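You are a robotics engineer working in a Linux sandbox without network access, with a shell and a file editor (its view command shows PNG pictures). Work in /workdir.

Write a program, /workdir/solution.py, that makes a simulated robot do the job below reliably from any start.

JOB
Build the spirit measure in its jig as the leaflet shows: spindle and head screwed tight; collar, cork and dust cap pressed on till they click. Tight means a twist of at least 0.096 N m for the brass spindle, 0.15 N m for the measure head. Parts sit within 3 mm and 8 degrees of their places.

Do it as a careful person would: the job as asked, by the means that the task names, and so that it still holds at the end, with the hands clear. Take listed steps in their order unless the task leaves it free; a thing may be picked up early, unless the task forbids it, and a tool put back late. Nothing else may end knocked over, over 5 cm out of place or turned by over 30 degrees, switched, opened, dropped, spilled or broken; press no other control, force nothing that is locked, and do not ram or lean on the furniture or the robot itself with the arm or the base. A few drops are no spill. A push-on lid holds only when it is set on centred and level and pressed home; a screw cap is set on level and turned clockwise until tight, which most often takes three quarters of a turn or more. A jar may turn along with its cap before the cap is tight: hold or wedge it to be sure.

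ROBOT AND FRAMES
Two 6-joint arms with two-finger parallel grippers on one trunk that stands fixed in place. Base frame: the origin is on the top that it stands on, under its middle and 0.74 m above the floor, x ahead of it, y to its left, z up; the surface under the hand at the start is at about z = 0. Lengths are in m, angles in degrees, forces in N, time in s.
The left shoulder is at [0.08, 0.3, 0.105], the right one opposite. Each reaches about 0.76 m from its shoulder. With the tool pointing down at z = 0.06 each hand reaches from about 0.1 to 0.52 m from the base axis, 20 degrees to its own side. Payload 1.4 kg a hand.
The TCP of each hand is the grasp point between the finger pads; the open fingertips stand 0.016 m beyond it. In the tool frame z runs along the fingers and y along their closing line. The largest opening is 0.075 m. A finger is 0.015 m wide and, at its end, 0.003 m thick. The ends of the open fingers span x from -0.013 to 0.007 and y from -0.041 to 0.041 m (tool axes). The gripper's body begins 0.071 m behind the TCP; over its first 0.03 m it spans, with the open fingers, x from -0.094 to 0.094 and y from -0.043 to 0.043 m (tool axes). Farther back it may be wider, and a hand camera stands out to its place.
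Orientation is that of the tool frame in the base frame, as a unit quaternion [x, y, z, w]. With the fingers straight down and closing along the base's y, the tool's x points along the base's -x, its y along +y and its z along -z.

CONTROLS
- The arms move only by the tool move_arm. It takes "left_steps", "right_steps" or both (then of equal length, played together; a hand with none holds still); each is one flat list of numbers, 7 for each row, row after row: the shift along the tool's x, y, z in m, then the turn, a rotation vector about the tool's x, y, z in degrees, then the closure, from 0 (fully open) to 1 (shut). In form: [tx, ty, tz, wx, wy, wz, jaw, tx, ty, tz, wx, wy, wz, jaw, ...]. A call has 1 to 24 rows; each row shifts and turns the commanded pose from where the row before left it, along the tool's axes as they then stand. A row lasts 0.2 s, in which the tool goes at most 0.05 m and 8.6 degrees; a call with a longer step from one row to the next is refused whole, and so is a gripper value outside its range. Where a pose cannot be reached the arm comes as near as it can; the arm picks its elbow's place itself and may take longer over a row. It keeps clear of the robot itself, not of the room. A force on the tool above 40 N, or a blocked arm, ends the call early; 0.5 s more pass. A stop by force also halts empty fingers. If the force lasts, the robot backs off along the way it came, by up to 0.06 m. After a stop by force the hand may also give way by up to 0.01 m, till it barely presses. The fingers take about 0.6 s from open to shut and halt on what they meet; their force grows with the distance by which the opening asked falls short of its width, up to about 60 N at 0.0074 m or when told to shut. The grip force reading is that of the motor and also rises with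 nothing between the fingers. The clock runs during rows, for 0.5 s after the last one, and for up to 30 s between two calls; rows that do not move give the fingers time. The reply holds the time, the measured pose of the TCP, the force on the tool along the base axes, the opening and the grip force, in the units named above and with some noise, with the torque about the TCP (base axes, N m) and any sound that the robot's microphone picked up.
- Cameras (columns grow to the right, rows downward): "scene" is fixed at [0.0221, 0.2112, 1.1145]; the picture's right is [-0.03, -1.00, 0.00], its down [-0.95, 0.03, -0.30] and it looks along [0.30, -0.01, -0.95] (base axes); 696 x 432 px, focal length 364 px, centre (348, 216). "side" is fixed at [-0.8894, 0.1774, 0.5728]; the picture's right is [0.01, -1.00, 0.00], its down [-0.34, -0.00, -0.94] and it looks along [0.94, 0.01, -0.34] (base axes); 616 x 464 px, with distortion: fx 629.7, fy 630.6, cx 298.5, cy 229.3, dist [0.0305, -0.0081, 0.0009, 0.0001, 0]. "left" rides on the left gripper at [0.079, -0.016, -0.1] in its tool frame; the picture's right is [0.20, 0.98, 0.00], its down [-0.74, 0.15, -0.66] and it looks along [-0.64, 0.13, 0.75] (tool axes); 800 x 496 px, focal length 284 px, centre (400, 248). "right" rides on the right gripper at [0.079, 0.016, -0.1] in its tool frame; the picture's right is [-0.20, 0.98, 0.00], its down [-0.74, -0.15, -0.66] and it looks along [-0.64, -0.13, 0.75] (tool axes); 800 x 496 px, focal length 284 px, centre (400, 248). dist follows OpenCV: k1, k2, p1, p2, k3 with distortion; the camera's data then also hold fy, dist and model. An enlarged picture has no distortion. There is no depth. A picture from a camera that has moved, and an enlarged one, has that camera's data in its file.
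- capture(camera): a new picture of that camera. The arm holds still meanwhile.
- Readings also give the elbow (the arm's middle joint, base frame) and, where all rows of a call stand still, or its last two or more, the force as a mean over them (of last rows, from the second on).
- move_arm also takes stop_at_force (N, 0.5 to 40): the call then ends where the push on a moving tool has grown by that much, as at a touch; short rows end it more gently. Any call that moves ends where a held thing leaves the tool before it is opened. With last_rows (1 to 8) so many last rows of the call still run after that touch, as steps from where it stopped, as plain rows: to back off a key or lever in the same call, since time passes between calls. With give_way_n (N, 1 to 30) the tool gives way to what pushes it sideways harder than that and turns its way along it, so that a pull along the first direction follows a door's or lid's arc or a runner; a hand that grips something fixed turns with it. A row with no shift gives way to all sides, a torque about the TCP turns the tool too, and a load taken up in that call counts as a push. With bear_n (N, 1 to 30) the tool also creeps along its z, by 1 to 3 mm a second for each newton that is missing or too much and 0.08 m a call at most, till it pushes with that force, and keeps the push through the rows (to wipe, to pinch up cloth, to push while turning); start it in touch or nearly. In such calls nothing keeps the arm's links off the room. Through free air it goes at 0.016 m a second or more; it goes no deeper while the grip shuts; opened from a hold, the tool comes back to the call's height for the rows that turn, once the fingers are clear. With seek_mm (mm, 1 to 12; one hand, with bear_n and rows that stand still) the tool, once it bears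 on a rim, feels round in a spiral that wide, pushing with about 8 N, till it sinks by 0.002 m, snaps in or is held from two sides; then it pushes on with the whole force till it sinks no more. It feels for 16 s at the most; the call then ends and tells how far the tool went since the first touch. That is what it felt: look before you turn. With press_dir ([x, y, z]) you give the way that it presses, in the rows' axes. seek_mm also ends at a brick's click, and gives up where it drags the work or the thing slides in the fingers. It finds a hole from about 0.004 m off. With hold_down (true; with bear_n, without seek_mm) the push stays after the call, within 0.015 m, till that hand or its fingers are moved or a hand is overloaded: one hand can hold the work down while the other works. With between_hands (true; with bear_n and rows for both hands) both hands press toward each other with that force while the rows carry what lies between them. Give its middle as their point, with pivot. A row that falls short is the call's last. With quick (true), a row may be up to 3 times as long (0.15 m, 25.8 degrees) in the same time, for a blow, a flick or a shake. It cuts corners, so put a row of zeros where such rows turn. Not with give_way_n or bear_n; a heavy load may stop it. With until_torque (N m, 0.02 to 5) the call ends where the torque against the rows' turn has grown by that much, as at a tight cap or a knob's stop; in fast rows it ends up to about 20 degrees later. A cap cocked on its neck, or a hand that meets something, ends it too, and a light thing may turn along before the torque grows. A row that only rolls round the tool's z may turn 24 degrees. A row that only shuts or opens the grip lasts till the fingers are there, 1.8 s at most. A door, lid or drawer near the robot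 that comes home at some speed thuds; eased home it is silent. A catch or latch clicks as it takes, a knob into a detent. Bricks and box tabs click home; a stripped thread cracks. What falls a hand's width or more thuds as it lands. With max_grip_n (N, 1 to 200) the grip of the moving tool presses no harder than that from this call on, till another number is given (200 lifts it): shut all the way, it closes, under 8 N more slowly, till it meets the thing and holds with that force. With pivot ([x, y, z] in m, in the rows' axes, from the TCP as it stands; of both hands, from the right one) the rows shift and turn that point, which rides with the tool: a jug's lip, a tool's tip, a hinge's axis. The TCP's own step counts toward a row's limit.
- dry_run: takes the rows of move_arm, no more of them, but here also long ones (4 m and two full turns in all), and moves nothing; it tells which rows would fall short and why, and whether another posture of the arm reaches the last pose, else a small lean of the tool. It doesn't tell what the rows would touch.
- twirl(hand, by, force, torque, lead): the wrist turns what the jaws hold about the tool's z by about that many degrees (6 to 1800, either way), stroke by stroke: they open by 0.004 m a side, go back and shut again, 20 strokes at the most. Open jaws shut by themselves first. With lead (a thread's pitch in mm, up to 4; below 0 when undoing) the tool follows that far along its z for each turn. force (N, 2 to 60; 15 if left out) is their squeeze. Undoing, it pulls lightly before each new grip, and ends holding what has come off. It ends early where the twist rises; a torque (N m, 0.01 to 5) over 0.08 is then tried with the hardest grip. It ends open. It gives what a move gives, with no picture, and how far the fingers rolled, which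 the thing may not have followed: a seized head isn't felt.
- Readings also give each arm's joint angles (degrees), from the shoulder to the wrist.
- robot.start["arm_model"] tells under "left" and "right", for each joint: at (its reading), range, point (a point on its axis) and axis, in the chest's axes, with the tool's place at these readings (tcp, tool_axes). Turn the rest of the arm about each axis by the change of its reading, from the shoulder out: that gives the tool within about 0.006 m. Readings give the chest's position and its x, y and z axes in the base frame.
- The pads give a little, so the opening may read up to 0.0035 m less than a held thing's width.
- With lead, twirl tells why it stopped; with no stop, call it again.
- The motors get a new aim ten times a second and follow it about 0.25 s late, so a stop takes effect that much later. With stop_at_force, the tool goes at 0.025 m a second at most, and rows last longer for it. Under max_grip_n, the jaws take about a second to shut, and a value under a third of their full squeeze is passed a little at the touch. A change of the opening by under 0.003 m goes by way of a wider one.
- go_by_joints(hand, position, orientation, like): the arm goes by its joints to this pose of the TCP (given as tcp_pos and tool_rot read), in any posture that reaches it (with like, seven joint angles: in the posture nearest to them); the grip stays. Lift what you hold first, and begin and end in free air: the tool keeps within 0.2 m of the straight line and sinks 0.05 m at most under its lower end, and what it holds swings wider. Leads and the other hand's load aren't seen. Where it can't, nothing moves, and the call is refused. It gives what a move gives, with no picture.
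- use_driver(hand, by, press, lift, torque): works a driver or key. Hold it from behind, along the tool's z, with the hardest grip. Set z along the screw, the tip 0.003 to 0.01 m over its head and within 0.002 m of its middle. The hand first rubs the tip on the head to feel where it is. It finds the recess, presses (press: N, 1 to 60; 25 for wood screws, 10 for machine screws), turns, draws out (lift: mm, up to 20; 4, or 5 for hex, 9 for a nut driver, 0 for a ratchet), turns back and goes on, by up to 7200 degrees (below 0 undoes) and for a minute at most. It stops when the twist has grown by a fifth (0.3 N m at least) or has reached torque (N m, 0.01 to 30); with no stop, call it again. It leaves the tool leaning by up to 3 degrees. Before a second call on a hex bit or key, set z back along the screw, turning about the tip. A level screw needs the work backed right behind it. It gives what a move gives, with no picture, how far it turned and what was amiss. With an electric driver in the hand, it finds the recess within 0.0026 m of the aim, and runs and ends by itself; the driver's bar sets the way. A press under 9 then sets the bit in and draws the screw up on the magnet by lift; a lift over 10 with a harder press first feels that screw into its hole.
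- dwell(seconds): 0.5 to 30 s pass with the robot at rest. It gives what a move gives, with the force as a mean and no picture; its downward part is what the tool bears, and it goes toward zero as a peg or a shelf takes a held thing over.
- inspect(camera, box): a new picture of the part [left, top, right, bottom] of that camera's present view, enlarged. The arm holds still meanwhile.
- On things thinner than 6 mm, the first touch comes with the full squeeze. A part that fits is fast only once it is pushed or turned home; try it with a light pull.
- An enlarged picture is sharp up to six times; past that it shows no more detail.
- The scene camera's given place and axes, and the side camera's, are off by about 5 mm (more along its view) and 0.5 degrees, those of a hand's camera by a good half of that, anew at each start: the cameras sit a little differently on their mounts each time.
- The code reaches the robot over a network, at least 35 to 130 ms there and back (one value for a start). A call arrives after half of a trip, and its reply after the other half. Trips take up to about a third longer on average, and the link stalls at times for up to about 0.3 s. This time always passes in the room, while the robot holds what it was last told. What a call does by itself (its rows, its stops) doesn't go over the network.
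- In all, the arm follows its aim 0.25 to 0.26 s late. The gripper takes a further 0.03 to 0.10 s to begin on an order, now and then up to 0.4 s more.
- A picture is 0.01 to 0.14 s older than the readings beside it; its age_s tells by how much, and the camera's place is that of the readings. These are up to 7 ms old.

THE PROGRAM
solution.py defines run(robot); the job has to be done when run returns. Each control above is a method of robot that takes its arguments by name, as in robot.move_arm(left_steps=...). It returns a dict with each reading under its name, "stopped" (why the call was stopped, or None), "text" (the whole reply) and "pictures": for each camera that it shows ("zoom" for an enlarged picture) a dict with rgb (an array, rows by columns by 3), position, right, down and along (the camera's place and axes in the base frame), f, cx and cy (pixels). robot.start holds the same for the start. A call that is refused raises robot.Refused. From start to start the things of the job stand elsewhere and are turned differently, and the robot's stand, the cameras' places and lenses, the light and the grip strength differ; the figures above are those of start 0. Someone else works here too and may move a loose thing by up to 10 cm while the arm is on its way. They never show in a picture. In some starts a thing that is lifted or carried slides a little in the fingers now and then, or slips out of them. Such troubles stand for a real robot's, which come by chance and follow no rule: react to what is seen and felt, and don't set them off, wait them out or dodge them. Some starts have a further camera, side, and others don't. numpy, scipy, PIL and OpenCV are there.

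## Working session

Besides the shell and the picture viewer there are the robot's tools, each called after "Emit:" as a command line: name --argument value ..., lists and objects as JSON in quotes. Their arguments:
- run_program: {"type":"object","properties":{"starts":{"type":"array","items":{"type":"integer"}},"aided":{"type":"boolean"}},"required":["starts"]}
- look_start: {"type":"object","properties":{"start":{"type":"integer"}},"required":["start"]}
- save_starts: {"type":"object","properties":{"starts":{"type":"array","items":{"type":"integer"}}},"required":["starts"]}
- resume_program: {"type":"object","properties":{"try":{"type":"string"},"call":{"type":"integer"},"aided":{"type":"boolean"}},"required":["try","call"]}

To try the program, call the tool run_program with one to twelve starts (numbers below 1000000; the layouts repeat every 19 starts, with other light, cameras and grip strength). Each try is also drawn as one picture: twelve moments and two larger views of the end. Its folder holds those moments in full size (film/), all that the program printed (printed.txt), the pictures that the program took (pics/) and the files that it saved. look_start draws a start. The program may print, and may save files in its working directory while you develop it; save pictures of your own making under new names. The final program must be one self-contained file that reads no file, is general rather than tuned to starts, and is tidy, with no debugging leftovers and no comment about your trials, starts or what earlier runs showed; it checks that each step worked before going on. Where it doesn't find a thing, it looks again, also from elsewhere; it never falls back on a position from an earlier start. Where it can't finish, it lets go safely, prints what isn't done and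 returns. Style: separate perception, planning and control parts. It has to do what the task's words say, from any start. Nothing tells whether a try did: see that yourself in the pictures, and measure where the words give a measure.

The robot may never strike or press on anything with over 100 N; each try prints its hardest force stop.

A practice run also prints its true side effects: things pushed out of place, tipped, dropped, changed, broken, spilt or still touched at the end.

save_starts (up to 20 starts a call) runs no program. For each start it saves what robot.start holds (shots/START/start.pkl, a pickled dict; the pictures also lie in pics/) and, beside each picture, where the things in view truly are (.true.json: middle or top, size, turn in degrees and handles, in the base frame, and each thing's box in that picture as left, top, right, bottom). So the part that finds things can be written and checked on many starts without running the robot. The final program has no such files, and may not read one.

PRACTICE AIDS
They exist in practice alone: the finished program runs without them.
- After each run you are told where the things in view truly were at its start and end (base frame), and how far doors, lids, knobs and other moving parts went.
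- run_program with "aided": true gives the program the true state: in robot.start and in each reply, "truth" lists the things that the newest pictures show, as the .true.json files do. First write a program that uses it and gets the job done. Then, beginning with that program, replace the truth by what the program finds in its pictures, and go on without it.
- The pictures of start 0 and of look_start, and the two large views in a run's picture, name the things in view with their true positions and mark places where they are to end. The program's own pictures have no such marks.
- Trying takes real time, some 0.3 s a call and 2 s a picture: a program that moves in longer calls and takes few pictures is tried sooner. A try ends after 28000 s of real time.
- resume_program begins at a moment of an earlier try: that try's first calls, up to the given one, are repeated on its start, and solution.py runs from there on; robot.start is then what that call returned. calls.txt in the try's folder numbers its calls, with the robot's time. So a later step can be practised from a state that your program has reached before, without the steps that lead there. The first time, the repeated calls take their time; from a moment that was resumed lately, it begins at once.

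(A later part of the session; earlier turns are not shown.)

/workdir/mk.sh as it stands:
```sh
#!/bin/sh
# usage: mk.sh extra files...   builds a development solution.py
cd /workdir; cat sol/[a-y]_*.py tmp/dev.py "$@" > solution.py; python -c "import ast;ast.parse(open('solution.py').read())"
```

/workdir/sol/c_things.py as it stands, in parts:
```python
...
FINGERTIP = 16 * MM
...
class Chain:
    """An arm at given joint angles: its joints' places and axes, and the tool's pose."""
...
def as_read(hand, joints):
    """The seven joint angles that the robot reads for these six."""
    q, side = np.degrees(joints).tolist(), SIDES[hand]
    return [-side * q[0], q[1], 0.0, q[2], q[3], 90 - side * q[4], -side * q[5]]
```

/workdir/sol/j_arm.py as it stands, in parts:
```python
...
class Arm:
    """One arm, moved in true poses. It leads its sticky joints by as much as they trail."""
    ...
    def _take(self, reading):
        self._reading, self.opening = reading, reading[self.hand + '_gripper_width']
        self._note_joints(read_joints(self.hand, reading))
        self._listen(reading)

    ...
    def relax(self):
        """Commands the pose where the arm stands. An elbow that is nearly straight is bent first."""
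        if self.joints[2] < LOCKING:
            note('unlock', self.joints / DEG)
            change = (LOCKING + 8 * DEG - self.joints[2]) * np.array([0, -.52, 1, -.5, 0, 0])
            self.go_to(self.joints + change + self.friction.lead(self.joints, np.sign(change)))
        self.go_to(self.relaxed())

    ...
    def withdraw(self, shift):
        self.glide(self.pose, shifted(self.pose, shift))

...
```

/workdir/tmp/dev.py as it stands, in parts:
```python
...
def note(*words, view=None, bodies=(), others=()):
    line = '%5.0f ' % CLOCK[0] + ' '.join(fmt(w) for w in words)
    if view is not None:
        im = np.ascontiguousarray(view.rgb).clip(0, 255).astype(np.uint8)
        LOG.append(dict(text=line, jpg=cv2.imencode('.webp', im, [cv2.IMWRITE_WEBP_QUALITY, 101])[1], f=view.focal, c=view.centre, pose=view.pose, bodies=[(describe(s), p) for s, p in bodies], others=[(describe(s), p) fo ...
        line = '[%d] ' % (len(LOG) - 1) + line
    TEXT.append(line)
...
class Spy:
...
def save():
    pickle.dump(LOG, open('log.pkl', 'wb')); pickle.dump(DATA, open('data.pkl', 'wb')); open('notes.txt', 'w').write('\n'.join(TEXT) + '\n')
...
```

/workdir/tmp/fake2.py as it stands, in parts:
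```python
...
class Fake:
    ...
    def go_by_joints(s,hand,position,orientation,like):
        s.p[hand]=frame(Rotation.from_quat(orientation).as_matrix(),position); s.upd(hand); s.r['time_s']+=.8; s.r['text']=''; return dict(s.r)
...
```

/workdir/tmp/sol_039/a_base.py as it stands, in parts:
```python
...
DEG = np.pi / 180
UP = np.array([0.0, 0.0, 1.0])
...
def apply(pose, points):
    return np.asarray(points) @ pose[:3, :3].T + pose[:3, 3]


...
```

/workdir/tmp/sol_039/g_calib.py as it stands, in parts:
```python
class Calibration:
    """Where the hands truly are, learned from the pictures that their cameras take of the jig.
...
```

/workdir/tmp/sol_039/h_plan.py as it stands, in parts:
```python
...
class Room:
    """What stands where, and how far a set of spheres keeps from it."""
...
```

```bash
cd /workdir && cat > tmp/run_x.py <<'E'

def run(robot):
    robot = Spy(robot)
    try:
        room = Room(Calibration()); arm = Arm(robot, 'right', room)
        def show(label): note(label.ljust(12), 'cmd', arm.command[1:4] / DEG, 'q', arm.joints[1:4] / DEG, 'tip', apply(arm.pose, UP * FINGERTIP) * 1000)
        def go(command):
            pose = Chain('right', command).tool
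            arm._take(robot.go_by_joints(hand='right', position=pose[:3, 3].tolist(), like=as_read('right', command), orientation=Rotation.from_matrix(pose[:3, :3]).as_quat().tolist()))
            arm.command, arm._commanded_pose = command, pose
        hover = np.radians([0, 50, 50, 2, 0, 0])
        for elbow in (21, 18, 2, 5, 2):
            go(hover); show('hover')
            try: go(np.radians([0, 64 + (31 - elbow) / 2, elbow, 7 + (31 - elbow) / 2, 0, 0]))
            except robot.Refused as r: note('refused', r)
            show('at %d' % elbow)
            arm.relax(); show('relax')
            arm.withdraw(np.array([-.03, 0, .04])); show('withdraw')
        go(hover)
    except Exception:
        import traceback; note(traceback.format_exc())
    finally:
        save()
E
./mk.sh tmp/run_x.py; sed -n '/===== return spring/,/===== chrome/p' runs/039_start230/notes.txt | cut -c1-150; grep -n "call" runs/039_start229/notes.txt | grep -v checkpoint | cut -c1-250
```

```text
  146 ===== return spring
  146 checkpoint return spring call 101
  146 grasp right 20.00 50.66 grip 4.00
[33]   153 seen: spring 0.60/11 
[34]   153 locate return spring 0.63 [-0.49 -0.16 -0.07] z 0.13
[35]   153 locate return spring 0.63 [ 0.08 -0.1   0.01] z 0.14
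  157 reach [ 22.57   0.31 -60.67]
[36]   159 locate return spring 0.56 [-1.05 -0.31  2.19] z 2.33
  159 reach [-6.83 -0.71  2.39]
  161 reach [-0.89  0.18  2.75]
  162 reach [ 1.84 -0.23 -2.44]
  163 reach [-5.64  0.03  0.2 ]
  164 reach [ 4.92  0.05 -3.05]
  166 reach [-4.21  0.16 -1.81]
  167 reach [1.06 0.16 1.45]
  169 shut return spring 18.50 16.50
[37]   171 held return spring 0.37 [ 2.81 -0.01 19.99] [-0.07 -0.01 -0.07] [-18.32  -0.01]
  179 check 0.45 0.53
[38]   179 stack 0.67 [ 0.43  1.51 -0.51 -0.15 -0.02  0.04]
  179 guide 0.62 278 [ 0.3  -0.36 19.96] [0.03 0.04]
  185 check 0.36 0.85
[39]   185 stack 0.64 [ 0.52  1.4  -0.39 -0.13 -0.06  0.04]
  185 guide 0.59 250 [ 0.3  -0.38 19.98] [0.02 0.02]
  185 line [-0.09 -0.44 -0.89] 0.82 over 6.40
  187 line [ 0.8   0.39 -0.11] 0.97 over 5.61
  188 line [ 0.55  0.21 -0.48] 0.88 over 5.99
  189 line [ 0.48  0.28 -0.48] 0.87 over 5.99
  190 check 0.36 0.82
[40]   190 stack 0.65 [ 0.81  1.15 -0.19 -0.08 -0.04  0.1 ]
  190 guide 0.61 246 [ 0.27 -0.4  19.99] [0.06 0.  ]
  190 line [-0.28 -0.08 -0.21] 0.84 over 5.72
  192 dip h 55.36 off [0.22 1.38] lean 1.40 w 18.50 [-6.3, -2.9, -1.0] [0.01, -0.07, 0.0] [ 0.08  1.38 -0.61  0.36  0.06  0.07]
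  195 wiggle h 55.48 off [-0.41  0.58] lean 1.41 w 18.50 [-8.3, -3.3, -0.3] [0.02, -0.12, 0.01] [ 0.1   1.17 -0.35  0.13  0.02  0.08]
  196 dip h 55.62 off [-0.26  0.49] lean 1.42 w 18.50 [-3.8, -2.2, 1.7] [0.03, -0.04, 0.02] [-0.03  1.18 -0.16 -0.01 -0.   -0.02]
  196 check 0.36 0.15
[41]   196 stack 0.62 [ 0.85  0.94 -1.13  0.08 -0.1   0.1 ]
  196 guide 0.59 232 [ 0.26 -0.45 19.99] [0.04 0.  ]
  196 seen h 56.82 off [-0.13 -0.31] lean 1.18 w 18.50 [-3.8, -2.2, 1.7] [0.03, -0.04, 0.02] [-0.1   1.03  0.06 -0.08  0.05 -0.07]
  196 farther -4.93
  198 check 0.61 0.58
[42]   198 stack 0.62 [ 0.95  0.15  0.5   0.01 -0.02  0.19]
  198 guide 0.57 234 [ 0.19 -0.49 20.01] [ 0.07 -0.01]
  198 line [1.5  0.36 0.92] 1.12 over 1.38
  200 line [1.76 1.17 1.59] 1.15 over 0.72
  201 line [-0.99  0.14  0.75] 0.49 over 1.55
  203 line [-0.85  0.14  0.71] 0.51 over 1.59
  204 check 0.56 0.95
[43]   204 stack 0.54 [ 0.55  0.22 -0.15  0.02  0.01  0.08]
  204 guide 0.49 241 [ 0.06 -0.81 20.05] [ 0.07 -0.04]
  204 line [ 0.25 -1.49  0.  ] 0.85 over 2.97
  206 line [1.35 1.19 0.14] 0.84 over 2.16
  207 line [-0.11  0.2   0.  ] 0.55 over 2.43
  208 dip h 57.45 off [-0.06  0.91] lean 0.80 w 18.50 [-8.8, -3.5, 0.1] [0.05, -0.1, 0.0] [ 0.08  1.51 -0.33  0.04  0.09  0.04]
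  211 wiggle h 56.99 off [0.15 2.  ] lean 1.18 w 18.50 [-5.1, -1.7, 2.1] [-0.02, 0.01, -0.01] [-0.03  1.35 -0.22 -0.58 -0.18 -0.01]
  212 dip h 57.13 off [0.33 1.92] lean 1.18 w 18.50 [-3.7, -2.3, 1.5] [0.05, -0.04, -0.03] [-0.05  1.21 -0.2   0.02 -0.01  0.05]
  212 check 0.39 0.14
[44]   212 stack 0.57 [ 1.24  0.31 -0.84  0.11 -0.18  0.24]
  212 guide 0.50 233 [ 0.04 -0.59 20.03] [ 0.1  -0.03]
  212 seen h 58.10 off [0.15 0.72] lean 1.06 w 18.50 [-3.7, -2.3, 1.5] [0.05, -0.04, -0.03] [-0.12  1.06  0.03 -0.08  0.06 -0.06]
  212 farther -2.96
  214 check 0.66 0.63
[45]   214 stack 0.56 [ 0.87 -0.14  0.44  0.05 -0.2   0.3 ]
  214 guide 0.60 235 [ 0.02 -0.65 20.04] [ 0.08 -0.04]
  214 line [ 3.52  1.22 -0.  ] 1.07 over 2.75
  216 line [2.23 1.31 0.05] 0.67 over 2.25
  217 line [1.83 1.69 0.12] 0.61 over 2.18
  218 line [1.48 1.51 0.18] 0.54 over 2.12
  220 check 0.62 0.77
[46]   220 stack 0.45 [ 1.25  0.92 -0.62  0.45 -0.03  0.13]
  220 guide 0.32 242 [ 0.28 -0.67 20.04] [-0.02 -0.01]
  220 line [ 0.71 -0.92  0.02] 0.65 over 3.57
  221 line [0.9  0.1  0.01] 0.54 over 3.15
  222 line [0.84 0.01 0.01] 0.52 over 3.22
  224 line [0.61 0.23 0.01] 0.48 over 3.36
  225 dip h 59.71 off [-0.11 -0.33] lean 0.20 w 18.50 [-7.3, -4.0, 1.6] [0.08, -0.06, 0.01] [ 0.05  1.8  -0.21 -0.    0.11  0.02]
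  228 wiggle h 58.69 off [0.12 2.22] lean 0.89 w 18.50 [-4.6, -2.6, 2.4] [-0.01, 0.04, 0.0] [ 0.03  1.63 -0.16 -0.84 -0.2  -0.04]
  228 check 0.42 0.07
[47]   228 stack 0.55 [ 1.25  0.22 -1.07  0.2  -0.25  0.23]
  228 guide 0.57 232 [ 0.06 -0.61 20.03] [ 0.08 -0.04]
  228 seen h 59.48 off [0.68 1.88] lean 1.07 w 18.50 [-4.6, -2.6, 2.4] [-0.01, 0.04, 0.0] [-0.04  1.51  0.06 -0.93 -0.14 -0.07]
  228 farther -0.81
  230 check 0.39 0.05
[48]   230 stack 0.56 [ 0.81  0.06  0.55  0.1  -0.18  0.26]
  230 guide 0.59 232 [ 0.01 -0.67 20.04] [ 0.08 -0.03]
  230 line [1.76 0.68 2.12] 1.55 over 0.17
  231 line [0.21 0.54 1.11] 1.00 over 1.19
  233 line [ 0.39 -0.08  0.13] 0.81 over 2.17
  234 dip h 58.61 off [0.99 1.72] lean 0.79 w 18.50 [-6.5, -2.9, 2.1] [0.0, -0.06, -0.01] [ 0.04  1.71 -0.33  0.1   0.09  0.01]
  237 wiggle h 58.00 off [0.68 3.63] lean 1.42 w 18.50 [-5.0, -2.6, 1.8] [-0.05, 0.04, -0.01] [ 0.13  1.46 -0.11 -0.75 -0.1  -0.  ]
  237 check 0.40 0.13
[49]   237 stack 0.59 [ 0.43  0.73 -0.93  0.18 -0.27  0.19]
  237 guide 0.56 233 [ 0.16 -0.54 20.02] [ 0.08 -0.02]
  237 seen h 59.69 off [1.14 2.22] lean 1.34 w 18.50 [-5.0, -2.6, 1.8] [-0.05, 0.04, -0.01] [ 0.1   1.34  0.09 -0.86 -0.03 -0.03]
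  237 farther -0.48
  239 check 0.43 0.20
[50]   239 stack 0.56 [ 0.41  0.13  0.68  0.07 -0.2   0.24]
  239 guide 0.58 231 [ 0.06 -0.62 20.03] [ 0.07 -0.03]
  239 line [2.91 1.81 1.95] 1.80 over 0.35
  240 line [1.39 1.04 1.95] 1.26 over 0.35
  242 line [1.22 0.96 1.38] 1.12 over 0.92
  243 line [ 0.93  0.49 -0.  ] 0.84 over 2.65
  244 check 0.52 0.29
[51]   244 stack 0.46 [ 0.87  1.06 -0.58  0.45 -0.07  0.07]
  244 guide 0.29 242 [ 0.33 -0.67 20.04] [-0.02 -0.01]
  244 line [-0.43 -0.37  0.02] 0.82 over 4.33
  246 dip h 59.98 off [ 0.85 -0.63] lean 0.64 w 18.50 [-6.9, -3.8, 2.5] [0.03, -0.05, 0.0] [ 0.01  1.88 -0.23 -0.14  0.01  0.04]
  248 wiggle h 59.11 off [1.26 2.  ] lean 1.35 w 18.50 [-5.3, -2.2, 2.5] [-0.03, 0.06, 0.01] [-0.02  1.7  -0.14 -0.91 -0.25  0.04]
  248 check 0.41 0.07
[52]   248 stack 0.55 [ 1.17  0.46 -1.16  0.23 -0.24  0.18]
  248 guide 0.58 232 [ 0.03 -0.68 20.04] [ 0.09 -0.04]
  248 seen h 60.08 off [1.73 2.02] lean 1.56 w 18.50 [-5.3, -2.2, 2.5] [-0.03, 0.06, 0.01] [-0.08  1.61  0.07 -1.08 -0.19 -0.02]
  248 farther 0.12
  250 check 0.35 0.09
[53]   250 stack 0.55 [ 0.61 -0.2   0.74  0.08 -0.14  0.19]
  250 guide 0.59 231 [-0.04 -0.79 20.05] [ 0.07 -0.04]
  250 line [ 3.46 -0.5   1.89] 2.06 over 0.40
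  252 line [ 2.04 -0.13  0.36] 0.60 over 1.94
  253 line [ 1.73 -0.35  0.36] 0.58 over 1.94
  255 line [ 1.58 -0.21  0.37] 0.61 over 1.93
  256 check 0.49 0.68
[54]   256 stack 0.45 [ 0.95  1.13 -0.5   0.27  0.04  0.14]
  256 guide 0.24 244 [ 0.48 -0.76 20.03] [ 0.01 -0.01]
  256 line [-0.85 -1.3   0.01] 0.42 over 3.74
  257 line [ 2.22  3.26 -0.02] 1.47 over 2.75
  259 line [ 0.1  -0.71  0.01] 0.47 over 3.26
  260 dip h 59.76 off [-0.57  0.22] lean 0.32 w 18.50 [-6.2, -2.3, 2.4] [0.0, -0.1, 0.02] [ 0.17  1.82 -0.23 -0.05  0.18  0.06]
  263 wiggle h 59.04 off [-0.02  1.83] lean 0.93 w 18.50 [-5.0, -2.9, 2.9] [-0.02, 0.04, 0.03] [ 0.01  1.64 -0.11 -0.75 -0.15  0.01]
  263 check 0.39 0.05
[55]   263 stack 0.53 [ 1.03  0.25 -1.19  0.2  -0.19  0.15]
  263 guide 0.56 232 [ 0.03 -0.77 20.05] [ 0.07 -0.05]
  263 seen h 59.97 off [0.74 1.95] lean 0.92 w 18.50 [-5.0, -2.9, 2.9] [-0.02, 0.04, 0.03] [-0.02  1.52  0.07 -0.83 -0.04 -0.06]
  263 farther -0.05
  265 check 0.41 0.06
[56]   265 stack 0.55 [ 0.65 -0.13  0.6   0.15 -0.14  0.2 ]
  265 guide 0.56 231 [-0.01 -0.76 20.05] [ 0.06 -0.04]
  265 line [4.34 1.71 1.93] 1.31 over 0.36
  266 check 0.42 0.06
[57]   266 stack 0.49 [ 1.17  0.8  -0.32  0.31  0.02  0.06]
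  266 guide 0.36 239 [ 0.07 -0.88 20.07] [ 0.03 -0.02]
  266 line [2.01 0.68 0.  ] 0.97 over 2.64
  268 line [2.1  1.06 0.35] 0.95 over 1.95
  269 line [1.72 0.94 0.22] 0.85 over 2.09
  271 line [1.39 0.91 0.14] 0.78 over 2.16
  272 check 0.36 0.06
[58]   272 stack 0.46 [ 0.93  0.97 -0.56  0.28 -0.    0.  ]
  272 guide 0.26 242 [ 0.31 -0.72 20.03] [ 0.01 -0.01]
  272 line [ 0.63 -0.22  0.01] 0.86 over 2.98
  274 dip h 59.91 off [-0.37 -0.71] lean 0.68 w 18.50 [-6.7, -2.4, 2.5] [0.03, -0.08, 0.02] [ 0.05  1.96 -0.34 -0.06 -0.04  0.1 ]
  276 wiggle h 59.26 off [0.29 1.18] lean 1.40 w 18.50 [-5.4, -2.7, 2.8] [-0.02, 0.03, 0.0] [-0.    1.64 -0.02 -0.96 -0.18  0.08]
  276 check 0.43 0.06
[59]   276 stack 0.54 [ 0.7   0.09 -1.33  0.29 -0.09  0.06]
  276 guide 0.53 230 [ 0.09 -0.78 20.04] [ 0.07 -0.04]
  276 seen h 60.35 off [0.82 1.52] lean 1.40 w 18.50 [-5.4, -2.7, 2.8] [-0.02, 0.03, 0.0] [-0.    1.51  0.23 -1.1  -0.09  0.04]
  276 farther 0.54
  278 check 0.36 0.06
[60]   278 stack 0.54 [ 0.72 -0.18  0.35  0.1   0.04  0.1 ]
  278 guide 0.52 232 [ 0.09 -0.86 20.05] [ 0.03 -0.02]
  278 line [-0.14 -0.21  1.82] 1.97 over 0.48
  280 line [-0.74 -0.22  1.25] 0.30 over 1.05
  281 line [0.11 0.62 0.99] 0.25 over 1.31
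  282 line [ 0.46 -0.62  0.01] 0.51 over 2.29
  284 check 0.57 0.75
[61]   284 stack 0.54 [ 0.71  0.36 -0.64  0.09  0.    0.04]
  284 guide 0.48 240 [ 0.07 -0.85 20.04] [ 0.06 -0.04]
  284 line [-0.43 -0.92  0.  ] 0.38 over 3.39
  285 line [ 1.03  0.73 -0.  ] 0.32 over 2.85
  286 line [-1.38 -0.53  0.  ] 0.38 over 3.43
  288 line [ 0.33  0.51 -0.  ] 0.34 over 3.10
  289 dip h 58.45 off [0.71 3.19] lean 0.34 w 18.50 [-6.8, -2.5, 1.6] [0.02, -0.1, 0.03] [ 0.08  1.71 -0.36  0.14  0.08  0.03]
  292 wiggle h 58.47 off [0.64 3.81] lean 0.54 w 18.50 [-4.6, -1.5, 2.5] [-0.02, 0.0, 0.02] [ 0.08  1.59 -0.2  -0.24 -0.02  0.03]
  292 check 0.40 0.04
[62]   292 stack 0.56 [ 0.28  0.88 -1.04  0.11 -0.26  0.13]
  292 guide 0.51 232 [ 0.06 -0.56 20.03] [ 0.08 -0.02]
  292 seen h 59.35 off [1.39 2.12] lean 0.44 w 18.50 [-4.6, -1.5, 2.5] [-0.02, 0.0, 0.02] [ 0.05  1.46  0.06 -0.38  0.07 -0.01]
  292 farther -1.02
  294 check 0.48 0.07
[63]   294 stack 0.55 [ 0.23  0.49  0.12  0.08 -0.26  0.17]
  294 guide 0.59 237 [ 0.02 -0.64 20.04] [ 0.09 -0.04]
  294 line [ 3.39  0.75 -0.01] 0.54 over 3.92
  295 line [0.96 0.46 0.  ] 0.43 over 3.44
  296 line [0.69 0.66 0.  ] 0.44 over 3.50
  298 line [0.32 0.31 0.  ] 0.50 over 3.74
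  299 dip h 59.20 off [0.27 0.59] lean 0.25 w 18.50 [-7.5, -2.5, 0.8] [0.01, -0.09, -0.02] [ 0.03  1.72 -0.22 -0.08  0.13  0.06]
  302 wiggle h 58.83 off [0.46 2.36] lean 0.25 w 18.50 [-4.2, -1.7, 3.1] [-0.02, -0.01, 0.02] [ 0.05  1.61 -0.12 -0.75  0.01  0.07]
  302 check 0.39 0.19
[64]   302 stack 0.51 [-0.    0.53 -1.29  0.32 -0.15  0.01]
  302 guide 0.54 231 [ 0.17 -0.73 20.04] [ 0.06 -0.04]
  302 seen h 60.35 off [0.77 1.68] lean 0.21 w 18.50 [-4.2, -1.7, 3.1] [-0.02, -0.01, 0.02] [-0.01  1.45  0.1  -0.83  0.07 -0.01]
  302 farther 0.55
  304 FAILURE return spring the return spring does not go in
  304    true return spring [0.06, 0.079] yaw 69.00 tilt 3 [0.406, -0.163]
  304 checkpoint trouble call 226
  308 check 0.35 0.03
[65]   308 stack 0.64 [-0.26  0.63 -0.09 -0.32 -0.19  0.13]
  308 guide 0.56 279 [ 0.23 -0.32 19.97] [0.07 0.03]
  311 check 0.39 0.06
[66]   311 stack 0.63 [ 0.69  1.58 -0.47 -0.1  -0.26  0.26]
  311 guide 0.56 260 [ 0.23 -0.41 19.99] [ 0.07 -0.01]
  311 line [-1.11 -0.03 -2.87] 0.69 over 8.38
  313 line [-1.03 -0.08 -2.37] 0.64 over 7.88
  314 line [-0.86 -0.12 -2.34] 0.59 over 7.85
  315 line [-0.76 -0.21 -2.36] 0.60 over 7.86
  317 check 0.37 0.08
[67]   317 stack 0.61 [ 0.77  0.84 -0.43 -0.2  -0.22  0.29]
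  317 guide 0.53 260 [ 0.2  -0.43 19.98] [0.09 0.  ]
  317 line [-0.85 -0.59 -2.84] 0.62 over 8.34
  318 line [-0.33  0.12 -2.25] 0.48 over 7.76
  320 line [-0.35  0.01 -2.38] 0.51 over 7.89
  321 line [-0.69  0.27 -2.5 ] 0.51 over 8.01
  322 check 0.38 0.09
[68]   322 stack 0.60 [ 0.41  0.36 -0.24 -0.03 -0.2   0.24]
  322 guide 0.53 260 [ 0.15 -0.51 20.02] [ 0.09 -0.05]
  322 line [-1.47 -0.97 -3.04] 0.97 over 8.55
  324 line [-0.36 -0.21 -2.25] 0.53 over 7.76
  326 dip h 65.30 off [-1.29 -2.15] lean 1.10 w 18.50 [-7.5, -2.6, 3.3] [0.0, 0.05, 0.0] [ 0.04  2.61 -0.01  0.19  0.06  0.02]
  329 wiggle h 65.08 off [-1.46 -3.21] lean 0.90 w 18.50 [-5.6, -2.0, 4.6] [-0.03, 0.05, 0.02] [-0.04  2.19  0.47 -0.19  0.02  0.04]
  329 check 0.38 0.07
[69]   329 stack 0.60 [ 0.87  0.84 -1.61  0.16 -0.29  0.32]
  329 guide 0.52 261 [ 0.18 -0.48 20.  ] [ 0.08 -0.01]
  329 seen h 66.69 off [-1.66 -4.12] lean 1.06 w 18.50 [-5.6, -2.0, 4.6] [-0.03, 0.05, 0.02] [-0.06  2.09  0.64 -0.29  0.1  -0.01]
  329 farther 10.80
  331 check 0.43 0.18
[70]   331 stack 0.59 [ 0.9   0.3  -0.83  0.06 -0.28  0.39]
  331 guide 0.53 262 [ 0.16 -0.5  19.99] [0.06 0.  ]
  331 line [-4.87 -1.9  -0.11] 0.42 over 5.64
  333 check 0.38 0.16
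[71]   333 stack 0.64 [ 1.06  1.23 -0.51  0.14 -0.12  0.21]
  333 guide 0.54 263 [ 0.25 -0.48 19.99] [0.03 0.03]
  333 line [-4.37 -2.44 -0.32] 0.60 over 5.85
  335 check 0.45 0.18
[72]   335 stack 0.56 [ 0.25  0.93 -0.2  -0.12 -0.23  0.12]
  335 guide 0.46 257 [ 0.1  -0.37 20.01] [-0.01  0.04]
  335 line [-2.15 -1.75 -0.76] 0.65 over 6.26
  337 line [3.17 1.72 0.01] 1.05 over 4.84
  338 line [-0.2   0.32  0.01] 0.58 over 5.42
  339 dip h 63.81 off [-0.89 -2.22] lean 1.03 w 18.50 [-6.2, -2.3, 3.2] [-0.03, -0.02, 0.0] [-0.06  2.15  0.18 -0.09  0.02 -0.03]
  342 wiggle h 63.83 off [-1.05 -2.33] lean 1.03 w 18.50 [-4.7, -1.3, 4.0] [-0.06, 0.1, 0.02] [-0.07  2.09  0.26 -0.23 -0.02 -0.02]
  342 check 0.42 0.11
[73]   342 stack 0.63 [ 0.44  0.97 -1.56  0.13 -0.1   0.1 ]
  342 guide 0.54 254 [ 0.26 -0.46 19.99] [0.05 0.01]
  342 seen h 65.59 off [-1.51 -2.98] lean 1.10 w 18.50 [-4.7, -1.3, 4.0] [-0.06, 0.1, 0.02] [-0.09  1.99  0.46 -0.34  0.03 -0.03]
  342 farther 9.09
  344 check 0.41 0.16
[74]   344 stack 0.64 [ 0.2   0.07  0.04 -0.06 -0.07  0.13]
  344 guide 0.56 255 [ 0.21 -0.47 19.99] [0.05 0.02]
  344 line [-3.01 -0.81  0.  ] 0.41 over 4.57
  346 line [-1.41 -0.33  0.  ] 0.41 over 3.87
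  347 line [-0.85  0.14  0.  ] 0.41 over 3.72
  348 line [-0.56  0.28  0.  ] 0.36 over 3.64
  349 check 0.40 0.48
[75]   349 stack 0.62 [ 0.18  0.53 -0.23 -0.07 -0.08  0.07]
  349 guide 0.54 248 [ 0.24 -0.45 19.99] [0.04 0.02]
  349 line [-1.13 -0.39  0.  ] 0.36 over 4.36
  351 line [-0.28  0.32  0.  ] 0.49 over 3.88
  353 dip h 62.09 off [-1.35 -1.54] lean 0.36 w 18.50 [-8.0, -2.3, 2.6] [0.01, -0.05, 0.0] [ 0.07  2.13 -0.11 -0.01  0.06  0.03]
  355 wiggle h 54.50 off [0.12 0.84] lean 1.54 w 18.50 [-2.6, -0.4, 1.5] [0.01, -0.01, 0.0] [-0.06  0.85 -0.12 -0.38 -0.03  0.02]
  355 check 0.42 0.42
[76]   355 stack 0.61 [ 0.5   0.72 -0.94  0.03 -0.05  0.14]
  355 guide 0.51 233 [ 0.2  -0.47 19.98] [0.06 0.01]
  355 seen h 55.31 off [-0.05  0.09] lean 1.46 w 18.50 [-2.6, -0.4, 1.5] [0.01, -0.01, 0.0] [-0.07  0.71  0.07 -0.47  0.07 -0.02]
  355 farther -7.25
  357 check 0.49 0.28
[77]   357 stack 0.64 [ 0.47  0.17  0.32 -0.07 -0.06  0.18]
  357 guide 0.57 239 [ 0.18 -0.48 19.99] [0.05 0.01]
  357 line [ 0.37 -0.15  0.  ] 1.06 over 3.04
  359 dip h 54.86 off [1.35 3.37] lean 1.80 w 18.50 [-5.0, -2.0, 1.4] [0.06, -0.07, -0.01] [ 0.04  1.31 -0.61  0.31 -0.02  0.01]
  362 wiggle h 55.03 off [1.48 2.98] lean 1.78 w 18.50 [-5.9, -3.0, -1.0] [0.04, -0.07, 0.02] [-0.01  1.27 -0.53  0.24 -0.04  0.04]
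  363 dip h 55.03 off [1.38 3.05] lean 1.79 w 18.50 [-3.2, -2.1, 0.8] [0.05, -0.02, -0.01] [ 0.04  1.2  -0.19  0.01  0.05  0.07]
  363 check 0.46 0.17
[78]   363 stack 0.61 [ 0.96  0.87 -0.65  0.11 -0.09  0.19]
  363 guide 0.52 232 [ 0.19 -0.51 19.99] [0.06 0.01]
  363 seen h 56.60 off [0.9  1.31] lean 1.50 w 18.50 [-3.2, -2.1, 0.8] [0.05, -0.02, -0.01] [ 0.01  1.09  0.05 -0.15  0.13 -0.01]
  363 farther -5.25
  365 check 0.52 0.41
[79]   365 stack 0.62 [ 0.45  0.27  0.49 -0.01 -0.08  0.21]
  365 guide 0.56 234 [ 0.18 -0.48 20.  ] [0.05 0.01]
  365 line [2.72 1.32 0.  ] 1.30 over 2.44
  367 line [0.72 0.58 0.52] 0.69 over 1.78
  368 line [0.56 0.98 0.52] 0.68 over 1.78
  369 line [ 0.66 -0.4   0.52] 0.66 over 1.78
  371 check 0.55 0.26
[80]   371 stack 0.48 [ 0.81  1.3  -0.39  0.21 -0.02  0.05]
  371 guide 0.34 243 [-0.   -0.96 20.08] [ 0.05 -0.02]
  371 line [-0.7  -0.23  0.01] 0.49 over 3.34
  372 line [ 1.53  1.46 -0.  ] 0.77 over 2.41
  374 line [-0.5   0.28  0.01] 0.45 over 2.89
  375 dip h 58.04 off [ 0.28 -0.03] lean 0.56 w 18.50 [-5.5, -1.5, 1.7] [0.01, -0.04, -0.03] [ 0.06  1.6  -0.31  0.08  0.05  0.02]
  378 wiggle h 58.12 off [ 0.07 -0.24] lean 0.58 w 18.50 [-5.0, -2.1, 3.1] [-0.05, 0.0, 0.0] [-0.01  1.5  -0.17 -0.21 -0.09  0.01]
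  378 check 0.37 0.06
[81]   378 stack 0.49 [ 0.07  0.72 -0.99  0.12 -0.07  0.  ]
  378 guide 0.35 234 [-0.04 -0.95 20.07] [ 0.04 -0.02]
  378 seen h 59.37 off [ 0.99 -1.02] lean 0.54 w 18.50 [-5.0, -2.1, 3.1] [-0.05, 0.0, 0.0] [-0.02  1.38  0.1  -0.34  0.06 -0.02]
  378 farther -0.99
  380 check 0.34 0.04
[82]   380 stack 0.48 [-0.01  0.08  0.23 -0.02  0.1  -0.02]
  380 guide 0.35 238 [-0.06 -1.04 20.09] [ 0.04 -0.02]
  380 line [ 1.11 -1.93  0.72] 0.88 over 1.59
  381 line [1.35 0.49 0.74] 1.00 over 1.56
  382 line [1.34 0.21 0.54] 0.98 over 1.76
  384 line [ 1.6  -0.15  0.99] 1.02 over 1.31
  385 check 0.46 0.37
[83]   385 stack 0.48 [ 1.03  0.46 -0.35  0.24  0.13  0.09]
  385 guide 0.35 241 [ 0.14 -0.81 20.07] [ 0.   -0.01]
  385 line [-0.38 -0.3   0.  ] 0.74 over 2.92
  387 dip h 58.47 off [-0.6  1.2] lean 0.84 w 18.50 [-4.3, -2.4, 1.6] [0.03, 0.01, 0.0] [ 0.07  1.84 -0.48  0.14  0.07  0.07]
  390 wiggle h 58.57 off [-0.78  0.83] lean 0.83 w 18.50 [-5.1, -2.7, 2.5] [0.02, -0.05, -0.01] [ 0.07  1.77 -0.38  0.06  0.07  0.08]
  390 check 0.38 0.11
[84]   390 stack 0.48 [ 1.28  0.61 -1.3   0.27  0.03  0.08]
  390 guide 0.35 235 [ 0.19 -0.78 20.06] [ 0.   -0.01]
  390 seen h 59.96 off [-0.78 -0.29] lean 0.69 w 18.50 [-5.1, -2.7, 2.5] [0.02, -0.05, -0.01] [ 0.04  1.69 -0.19 -0.05  0.19  0.02]
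  390 farther -0.06
  392 check 0.32 0.20
[85]   392 stack 0.49 [ 0.65 -0.15  0.46  0.15  0.14  0.05]
  392 guide 0.35 239 [ 0.14 -0.76 20.06] [-0.   -0.01]
  392 line [1.44 1.16 0.  ] 0.78 over 2.59
  393 line [2.41 1.37 1.  ] 0.81 over 1.30
  394 line [1.7  0.85 0.  ] 0.57 over 2.87
  396 line [1.49 0.84 0.  ] 0.55 over 3.01
  397 check 0.44 0.07
[86]   397 stack 0.47 [ 0.88  0.81 -0.54  0.33  0.11  0.06]
  397 guide 0.25 247 [ 0.2  -0.71 20.05] [-0.   -0.01]
  397 line [-0.02 -0.59  0.02] 0.48 over 4.47
  399 dip h 58.79 off [-0.46 -0.95] lean 0.46 w 18.50 [-7.2, -2.9, 0.5] [-0.04, -0.1, -0.04] [ 0.17  1.85 -0.43  0.01  0.12  0.06]
  401 wiggle h 59.04 off [-0.48 -1.21] lean 0.46 w 18.50 [-4.7, -2.7, 3.5] [0.02, -0.04, 0.02] [ 0.07  1.82 -0.34 -0.15 -0.03  0.03]
  401 check 0.36 0.09
[87]   401 stack 0.46 [ 0.64  0.68 -1.49  0.28  0.02  0.03]
  401 guide 0.31 236 [ 0.05 -0.93 20.09] [ 0.02 -0.02]
  401 seen h 60.10 off [ 0.01 -1.63] lean 0.46 w 18.50 [-4.7, -2.7, 3.5] [0.02, -0.04, 0.02] [ 0.07  1.69 -0.17 -0.24  0.07 -0.01]
  401 farther 0.16
  404 check 0.33 0.05
[88]   404 stack 0.46 [0.77 0.07 0.14 0.17 0.2  0.07]
  404 guide 0.29 239 [ 0.34 -0.62 20.02] [ 0.02 -0.01]
  404 line [-3.14 -1.66  0.78] 0.87 over 1.53
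  405 line [-1.37 -0.31  0.8 ] 0.53 over 1.50
  406 line [2.4  0.69 0.81] 0.49 over 1.48
  408 line [-1.62 -0.6   0.27] 0.67 over 2.03
  409 check 0.47 0.38
[89]   409 stack 0.56 [-0.24  0.79 -0.15 -0.02 -0.04 -0.01]
  409 guide 0.55 236 [ 0.08 -0.6  20.03] [ 0.08 -0.04]
  409 line [ 0.47 -1.81  0.  ] 0.32 over 2.55
  411 line [0.6  0.78 0.31] 0.79 over 1.99
  412 line [-1.73 -0.65  0.  ] 0.76 over 2.43
  413 line [0.01 0.05 0.17] 0.57 over 2.14
  415 dip h 57.63 off [1.07 2.53] lean 0.38 w 18.50 [-7.0, -1.9, 0.6] [0.06, -0.07, -0.04] [ 0.05  1.55 -0.34  0.15  0.11  0.02]
  417 wiggle h 57.45 off [1.81 3.48] lean 0.69 w 18.50 [-4.4, -1.2, 1.5] [0.0, -0.01, 0.03] [-0.12  1.53 -0.32 -0.22 -0.09 -0.05]
  417 check 0.39 0.07
[90]   417 stack 0.55 [ 0.25  1.25 -0.94  0.07 -0.15  0.12]
  417 guide 0.51 231 [ 0.09 -0.48 20.  ] [ 0.1  -0.04]
  417 seen h 58.53 off [1.6  2.34] lean 0.59 w 18.50 [-4.4, -1.2, 1.5] [0.0, -0.01, 0.03] [-0.14  1.42 -0.13 -0.35 -0.01 -0.09]
  417 farther -2.31
  419 check 0.32 0.06
[91]   419 stack 0.53 [ 0.14  0.51  0.54 -0.11 -0.14  0.21]
  419 guide 0.48 232 [ 0.02 -0.52 20.03] [ 0.1  -0.04]
  419 line [4.27 0.82 0.  ] 0.77 over 2.54
  421 line [2.07 1.38 2.35] 0.87 over -0.04
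  422 line [1.46 0.21 0.99] 0.64 over 1.31
  423 line [1.24 0.49 0.85] 0.70 over 1.46
  424 check 0.35 0.07
[92]   424 stack 0.46 [ 0.13  1.43 -0.3   0.21 -0.01 -0.02]
  424 guide 0.28 240 [ 0.17 -0.79 20.06] [-0.03 -0.01]
  424 line [ 0.03 -0.48  0.  ] 0.73 over 2.74
  427 dip h 59.00 off [0.76 0.67] lean 0.54 w 18.50 [-8.2, -2.5, 0.7] [-0.04, -0.13, 0.01] [ 0.02  1.93 -0.47  0.18  0.05  0.05]
  429 wiggle h 59.15 off [0.46 0.41] lean 0.55 w 18.50 [-7.7, -2.7, 1.7] [-0.03, -0.11, 0.0] [ 0.03  1.85 -0.35 -0.   -0.    0.01]
  429 check 0.34 0.09
[93]   429 stack 0.48 [ 0.41  1.08 -1.35  0.2  -0.01 -0.01]
  429 guide 0.32 236 [ 0.22 -0.79 20.06] [-0.03 -0.01]
  429 seen h 60.78 off [ 0.36 -0.29] lean 0.57 w 18.50 [-7.7, -2.7, 1.7] [-0.03, -0.11, 0.0] [-0.03  1.76 -0.13 -0.17  0.1   0.02]
  429 farther 1.26
  431 FAILURE return spring the return spring does not go in
  431    true return spring [0.061, 0.083] yaw 67.00 tilt 9 [0.409, -0.162]
  431 checkpoint trouble call 333
  438 check 0.32 0.06
  442 lower 5.81 4.28 lean 0.37
  444 lower 2.55 1.12 lean 1.03
  445 lower 2.11 0.69 lean 1.10
  449    true return spring [0.0, 0.018] yaw 19.00 tilt 0 [0.321, -0.469]
[94]   452 attitude return spring 0.70 128 0.75 7.83 rests lean 0.02 [ 318.01 -471.36    8.72] low 0.02
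  452 grasp right 10.00 -33.59 grip 4.00
[95]   458 seen: spring 0.43/1, collar 0.60/3, cap 0.80/5 
[96]   458 locate return spring 0.74 [-0.54  0.83  0.64] z 0.69
[97]   458 locate return spring 0.73 [ 0.14 -0.04  0.11] z 0.80
  458 reach [ -1.98   1.11 -61.46]
[98]   462 locate return spring 0.69 [ 0.13 -0.03 -0.97] z -0.17
  462 reach [-1.16 -0.26 -2.45]
  464 reach [ 1.08 -0.47  0.05]
  466 shut return spring 18.20 16.30
[99]   469 held return spring 0.71 [ 1.24 -0.06 21.09] [ 0.13 -0.06  0.13] [-9.45 -0.02]
  474 check 0.73 0.69
[100]   474 stack 0.62 [-0.42  1.19  0.03 -0.33 -0.25  0.08]
  474 guide 0.62 279 [ 0.26 -0.23 19.98] [0.07 0.  ]
  479 check 0.83 1.22
[101]   479 held return spring 0.73 [ 1.34 -0.13 21.12] [ 0.1  -0.07  0.03] [-9.27 -0.04]
[102]   479 stack 0.63 [ 0.71  2.25 -0.31 -0.21 -0.41  0.22]
  479 guide 0.57 240 [ 0.22 -0.27 19.97] [ 0.08 -0.  ]
  479 line [-0.84 -0.24  0.01] 0.57 over 4.45
  481 line [-0.09  0.3   0.01] 0.70 over 4.48
  483 dip h 56.75 off [0.06 1.16] lean 0.98 w 18.20 [-7.1, -2.9, 0.8] [0.01, -0.12, -0.01] [ 0.04  1.73 -0.36  0.13  0.05 -0.03]
  485 wiggle h 56.86 off [-0.38  0.51] lean 0.97 w 18.20 [-3.6, -0.5, 2.1] [-0.07, -0.05, 0.03] [ 0.07  1.57 -0.13 -0.06  0.05 -0.02]
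  487 dip h 56.87 off [-0.43  0.73] lean 1.02 w 18.20 [-8.5, -3.4, -0.2] [-0.03, -0.09, -0.03] [ 0.05  1.46 -0.14 -0.08  0.06  0.02]
  487 check 0.81 1.10
[103]   487 stack 0.59 [ 0.06  1.18 -1.03 -0.21 -0.38  0.17]
  487 guide 0.51 231 [ 0.21 -0.25 19.98] [0.06 0.01]
  487 seen h 57.72 off [0.5  1.13] lean 1.04 w 18.20 [-8.5, -3.4, -0.2] [-0.03, -0.09, -0.03] [-0.    1.36  0.01 -0.14  0.12  0.01]
  487 farther -3.03
  489 check 0.72 1.82
[104]   489 held return spring 0.76 [ 2.66  0.04 19.42] [ 0.21 -0.07  0.06] [-9.15 -0.07]
[105]   489 stack 0.61 [ 0.18  0.72  0.01 -0.35 -0.23  0.21]
  489 guide 0.56 234 [ 0.2  -0.27 19.98] [ 0.07 -0.  ]
  489 line [2.65 0.99 0.01] 1.07 over 3.50
  491 line [-0.71 -0.37 -0.  ] 0.45 over 2.79
  492 line [-0.78 -0.07 -0.  ] 0.48 over 2.87
  493 line [-0.48  0.26  0.  ] 0.60 over 3.03
  495 dip h 51.73 off [-0.02  1.55] lean 1.49 w 18.20 [-2.9, -0.6, 1.1] [-0.04, 0.01, -0.07] [ 0.03  0.8  -0.31  0.1  -0.    0.02]
  495 check 0.77 1.74
[106]   495 held return spring 0.85 [ 3.07 -0.   19.37] [ 0.41 -0.05 -0.05] [-8.71 -0.11]
[107]   495 stack 0.57 [ 0.59  2.14 -0.65 -0.22 -0.25  0.16]
  495 guide 0.48 240 [ 0.15 -0.24 19.97] [0.09 0.03]
  495 seen h 52.47 off [ 0.2  -0.04] lean 0.94 w 18.20 [-2.9, -0.6, 1.1] [-0.04, 0.01, -0.07] [-0.07  0.75 -0.23  0.04  0.03 -0.  ]
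  498 lower h 33.88 off [-0.1   1.22] lean 0.25 w 18.20 [3.7, 1.6, 1.9] [-0.13, 0.17, 0.04] [ 0.09 -0.21  0.   -0.47  0.09  0.41]
[108]   501 stack 0.59 [ 0.23  0.65 -0.18 -0.4  -0.37  0.28]
[109]   501 seat return spring 0.85 [-0.13  0.14 33.26] [ 0.03 -0.01]
  501    true return spring [0.034, 0.052] yaw 75.00 tilt 0 [0.399, -0.167]
  501 ===== chrome housing
2:   21   call 17 move_arm stopped in row 8 (left hand): the arm was blocked; the commanded pose is now the ['the left forearm leant on something, up to 19 N']
438:  852   call 536 move_arm None ['heard: snap']
471:  893   call 565 move_arm None ['heard: snap']
505:  933   call 594 move_arm None ['heard: snap']
```

Emit:
run_program --starts '[338]' --aided true

```text
start 338: the program ran to its end; ended at 34 s after 23 calls; force stops 0; side effects: none; picture: runs/042_start338/film.png
truly, at the start (base frame, m): push bar middle [0.443, -0.086, 0.025], turned 146.0 degrees; return spring middle [0.357, -0.087, 0.009], turned -10.0 degrees; chrome housing middle [0.03, 0.145, 0.011], turned 26.0 degrees; red seal middle [0.213, -0.031, 0.015], turned 3.0 degrees; sight tube middle [0.428, 0.115, 0.017], turned 63.0 degrees; green seal middle [0.139, -0.036, 0.015], turned 3.0 degrees; brass spindle middle [0.361, -0.138, 0.027], turned -177.0 degrees; measure head middle [0.78, -0.159, 0.031], turned -75.0 degrees; copper collar middle [0.67, -0.024, 0.006], turned 163.0 degrees; tapered cork middle [0.342, 0.095, 0.014], turned 19.0 degrees; dust cap middle [0.654, 0.107, 0.007], turned -53.0 degrees; leaflet middle [0.542, 0.308, 0.133], turned -12.0 degrees; seal rest middle [0.176, -0.033, 0.006], turned 3.0 degrees
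truly, at the end (base frame, m): push bar middle [0.443, -0.086, 0.025], turned 146.0 degrees; return spring middle [0.357, -0.087, 0.009], turned -10.0 degrees; chrome housing middle [0.03, 0.145, 0.011], turned 26.0 degrees; red seal middle [0.213, -0.031, 0.015], turned 3.0 degrees; sight tube middle [0.428, 0.115, 0.017], turned 63.0 degrees; green seal middle [0.139, -0.036, 0.015], turned 3.0 degrees; brass spindle middle [0.361, -0.138, 0.027], turned -177.0 degrees; measure head middle [0.78, -0.159, 0.031], turned -75.0 degrees; copper collar middle [0.67, -0.024, 0.006], turned 163.0 degrees; tapered cork middle [0.342, 0.095, 0.014], turned 19.0 degrees; dust cap middle [0.654, 0.107, 0.007], turned -53.0 degrees; leaflet middle [0.542, 0.308, 0.133], turned -12.0 degrees; seal rest middle [0.176, -0.033, 0.006], turned 3.0 degrees
```

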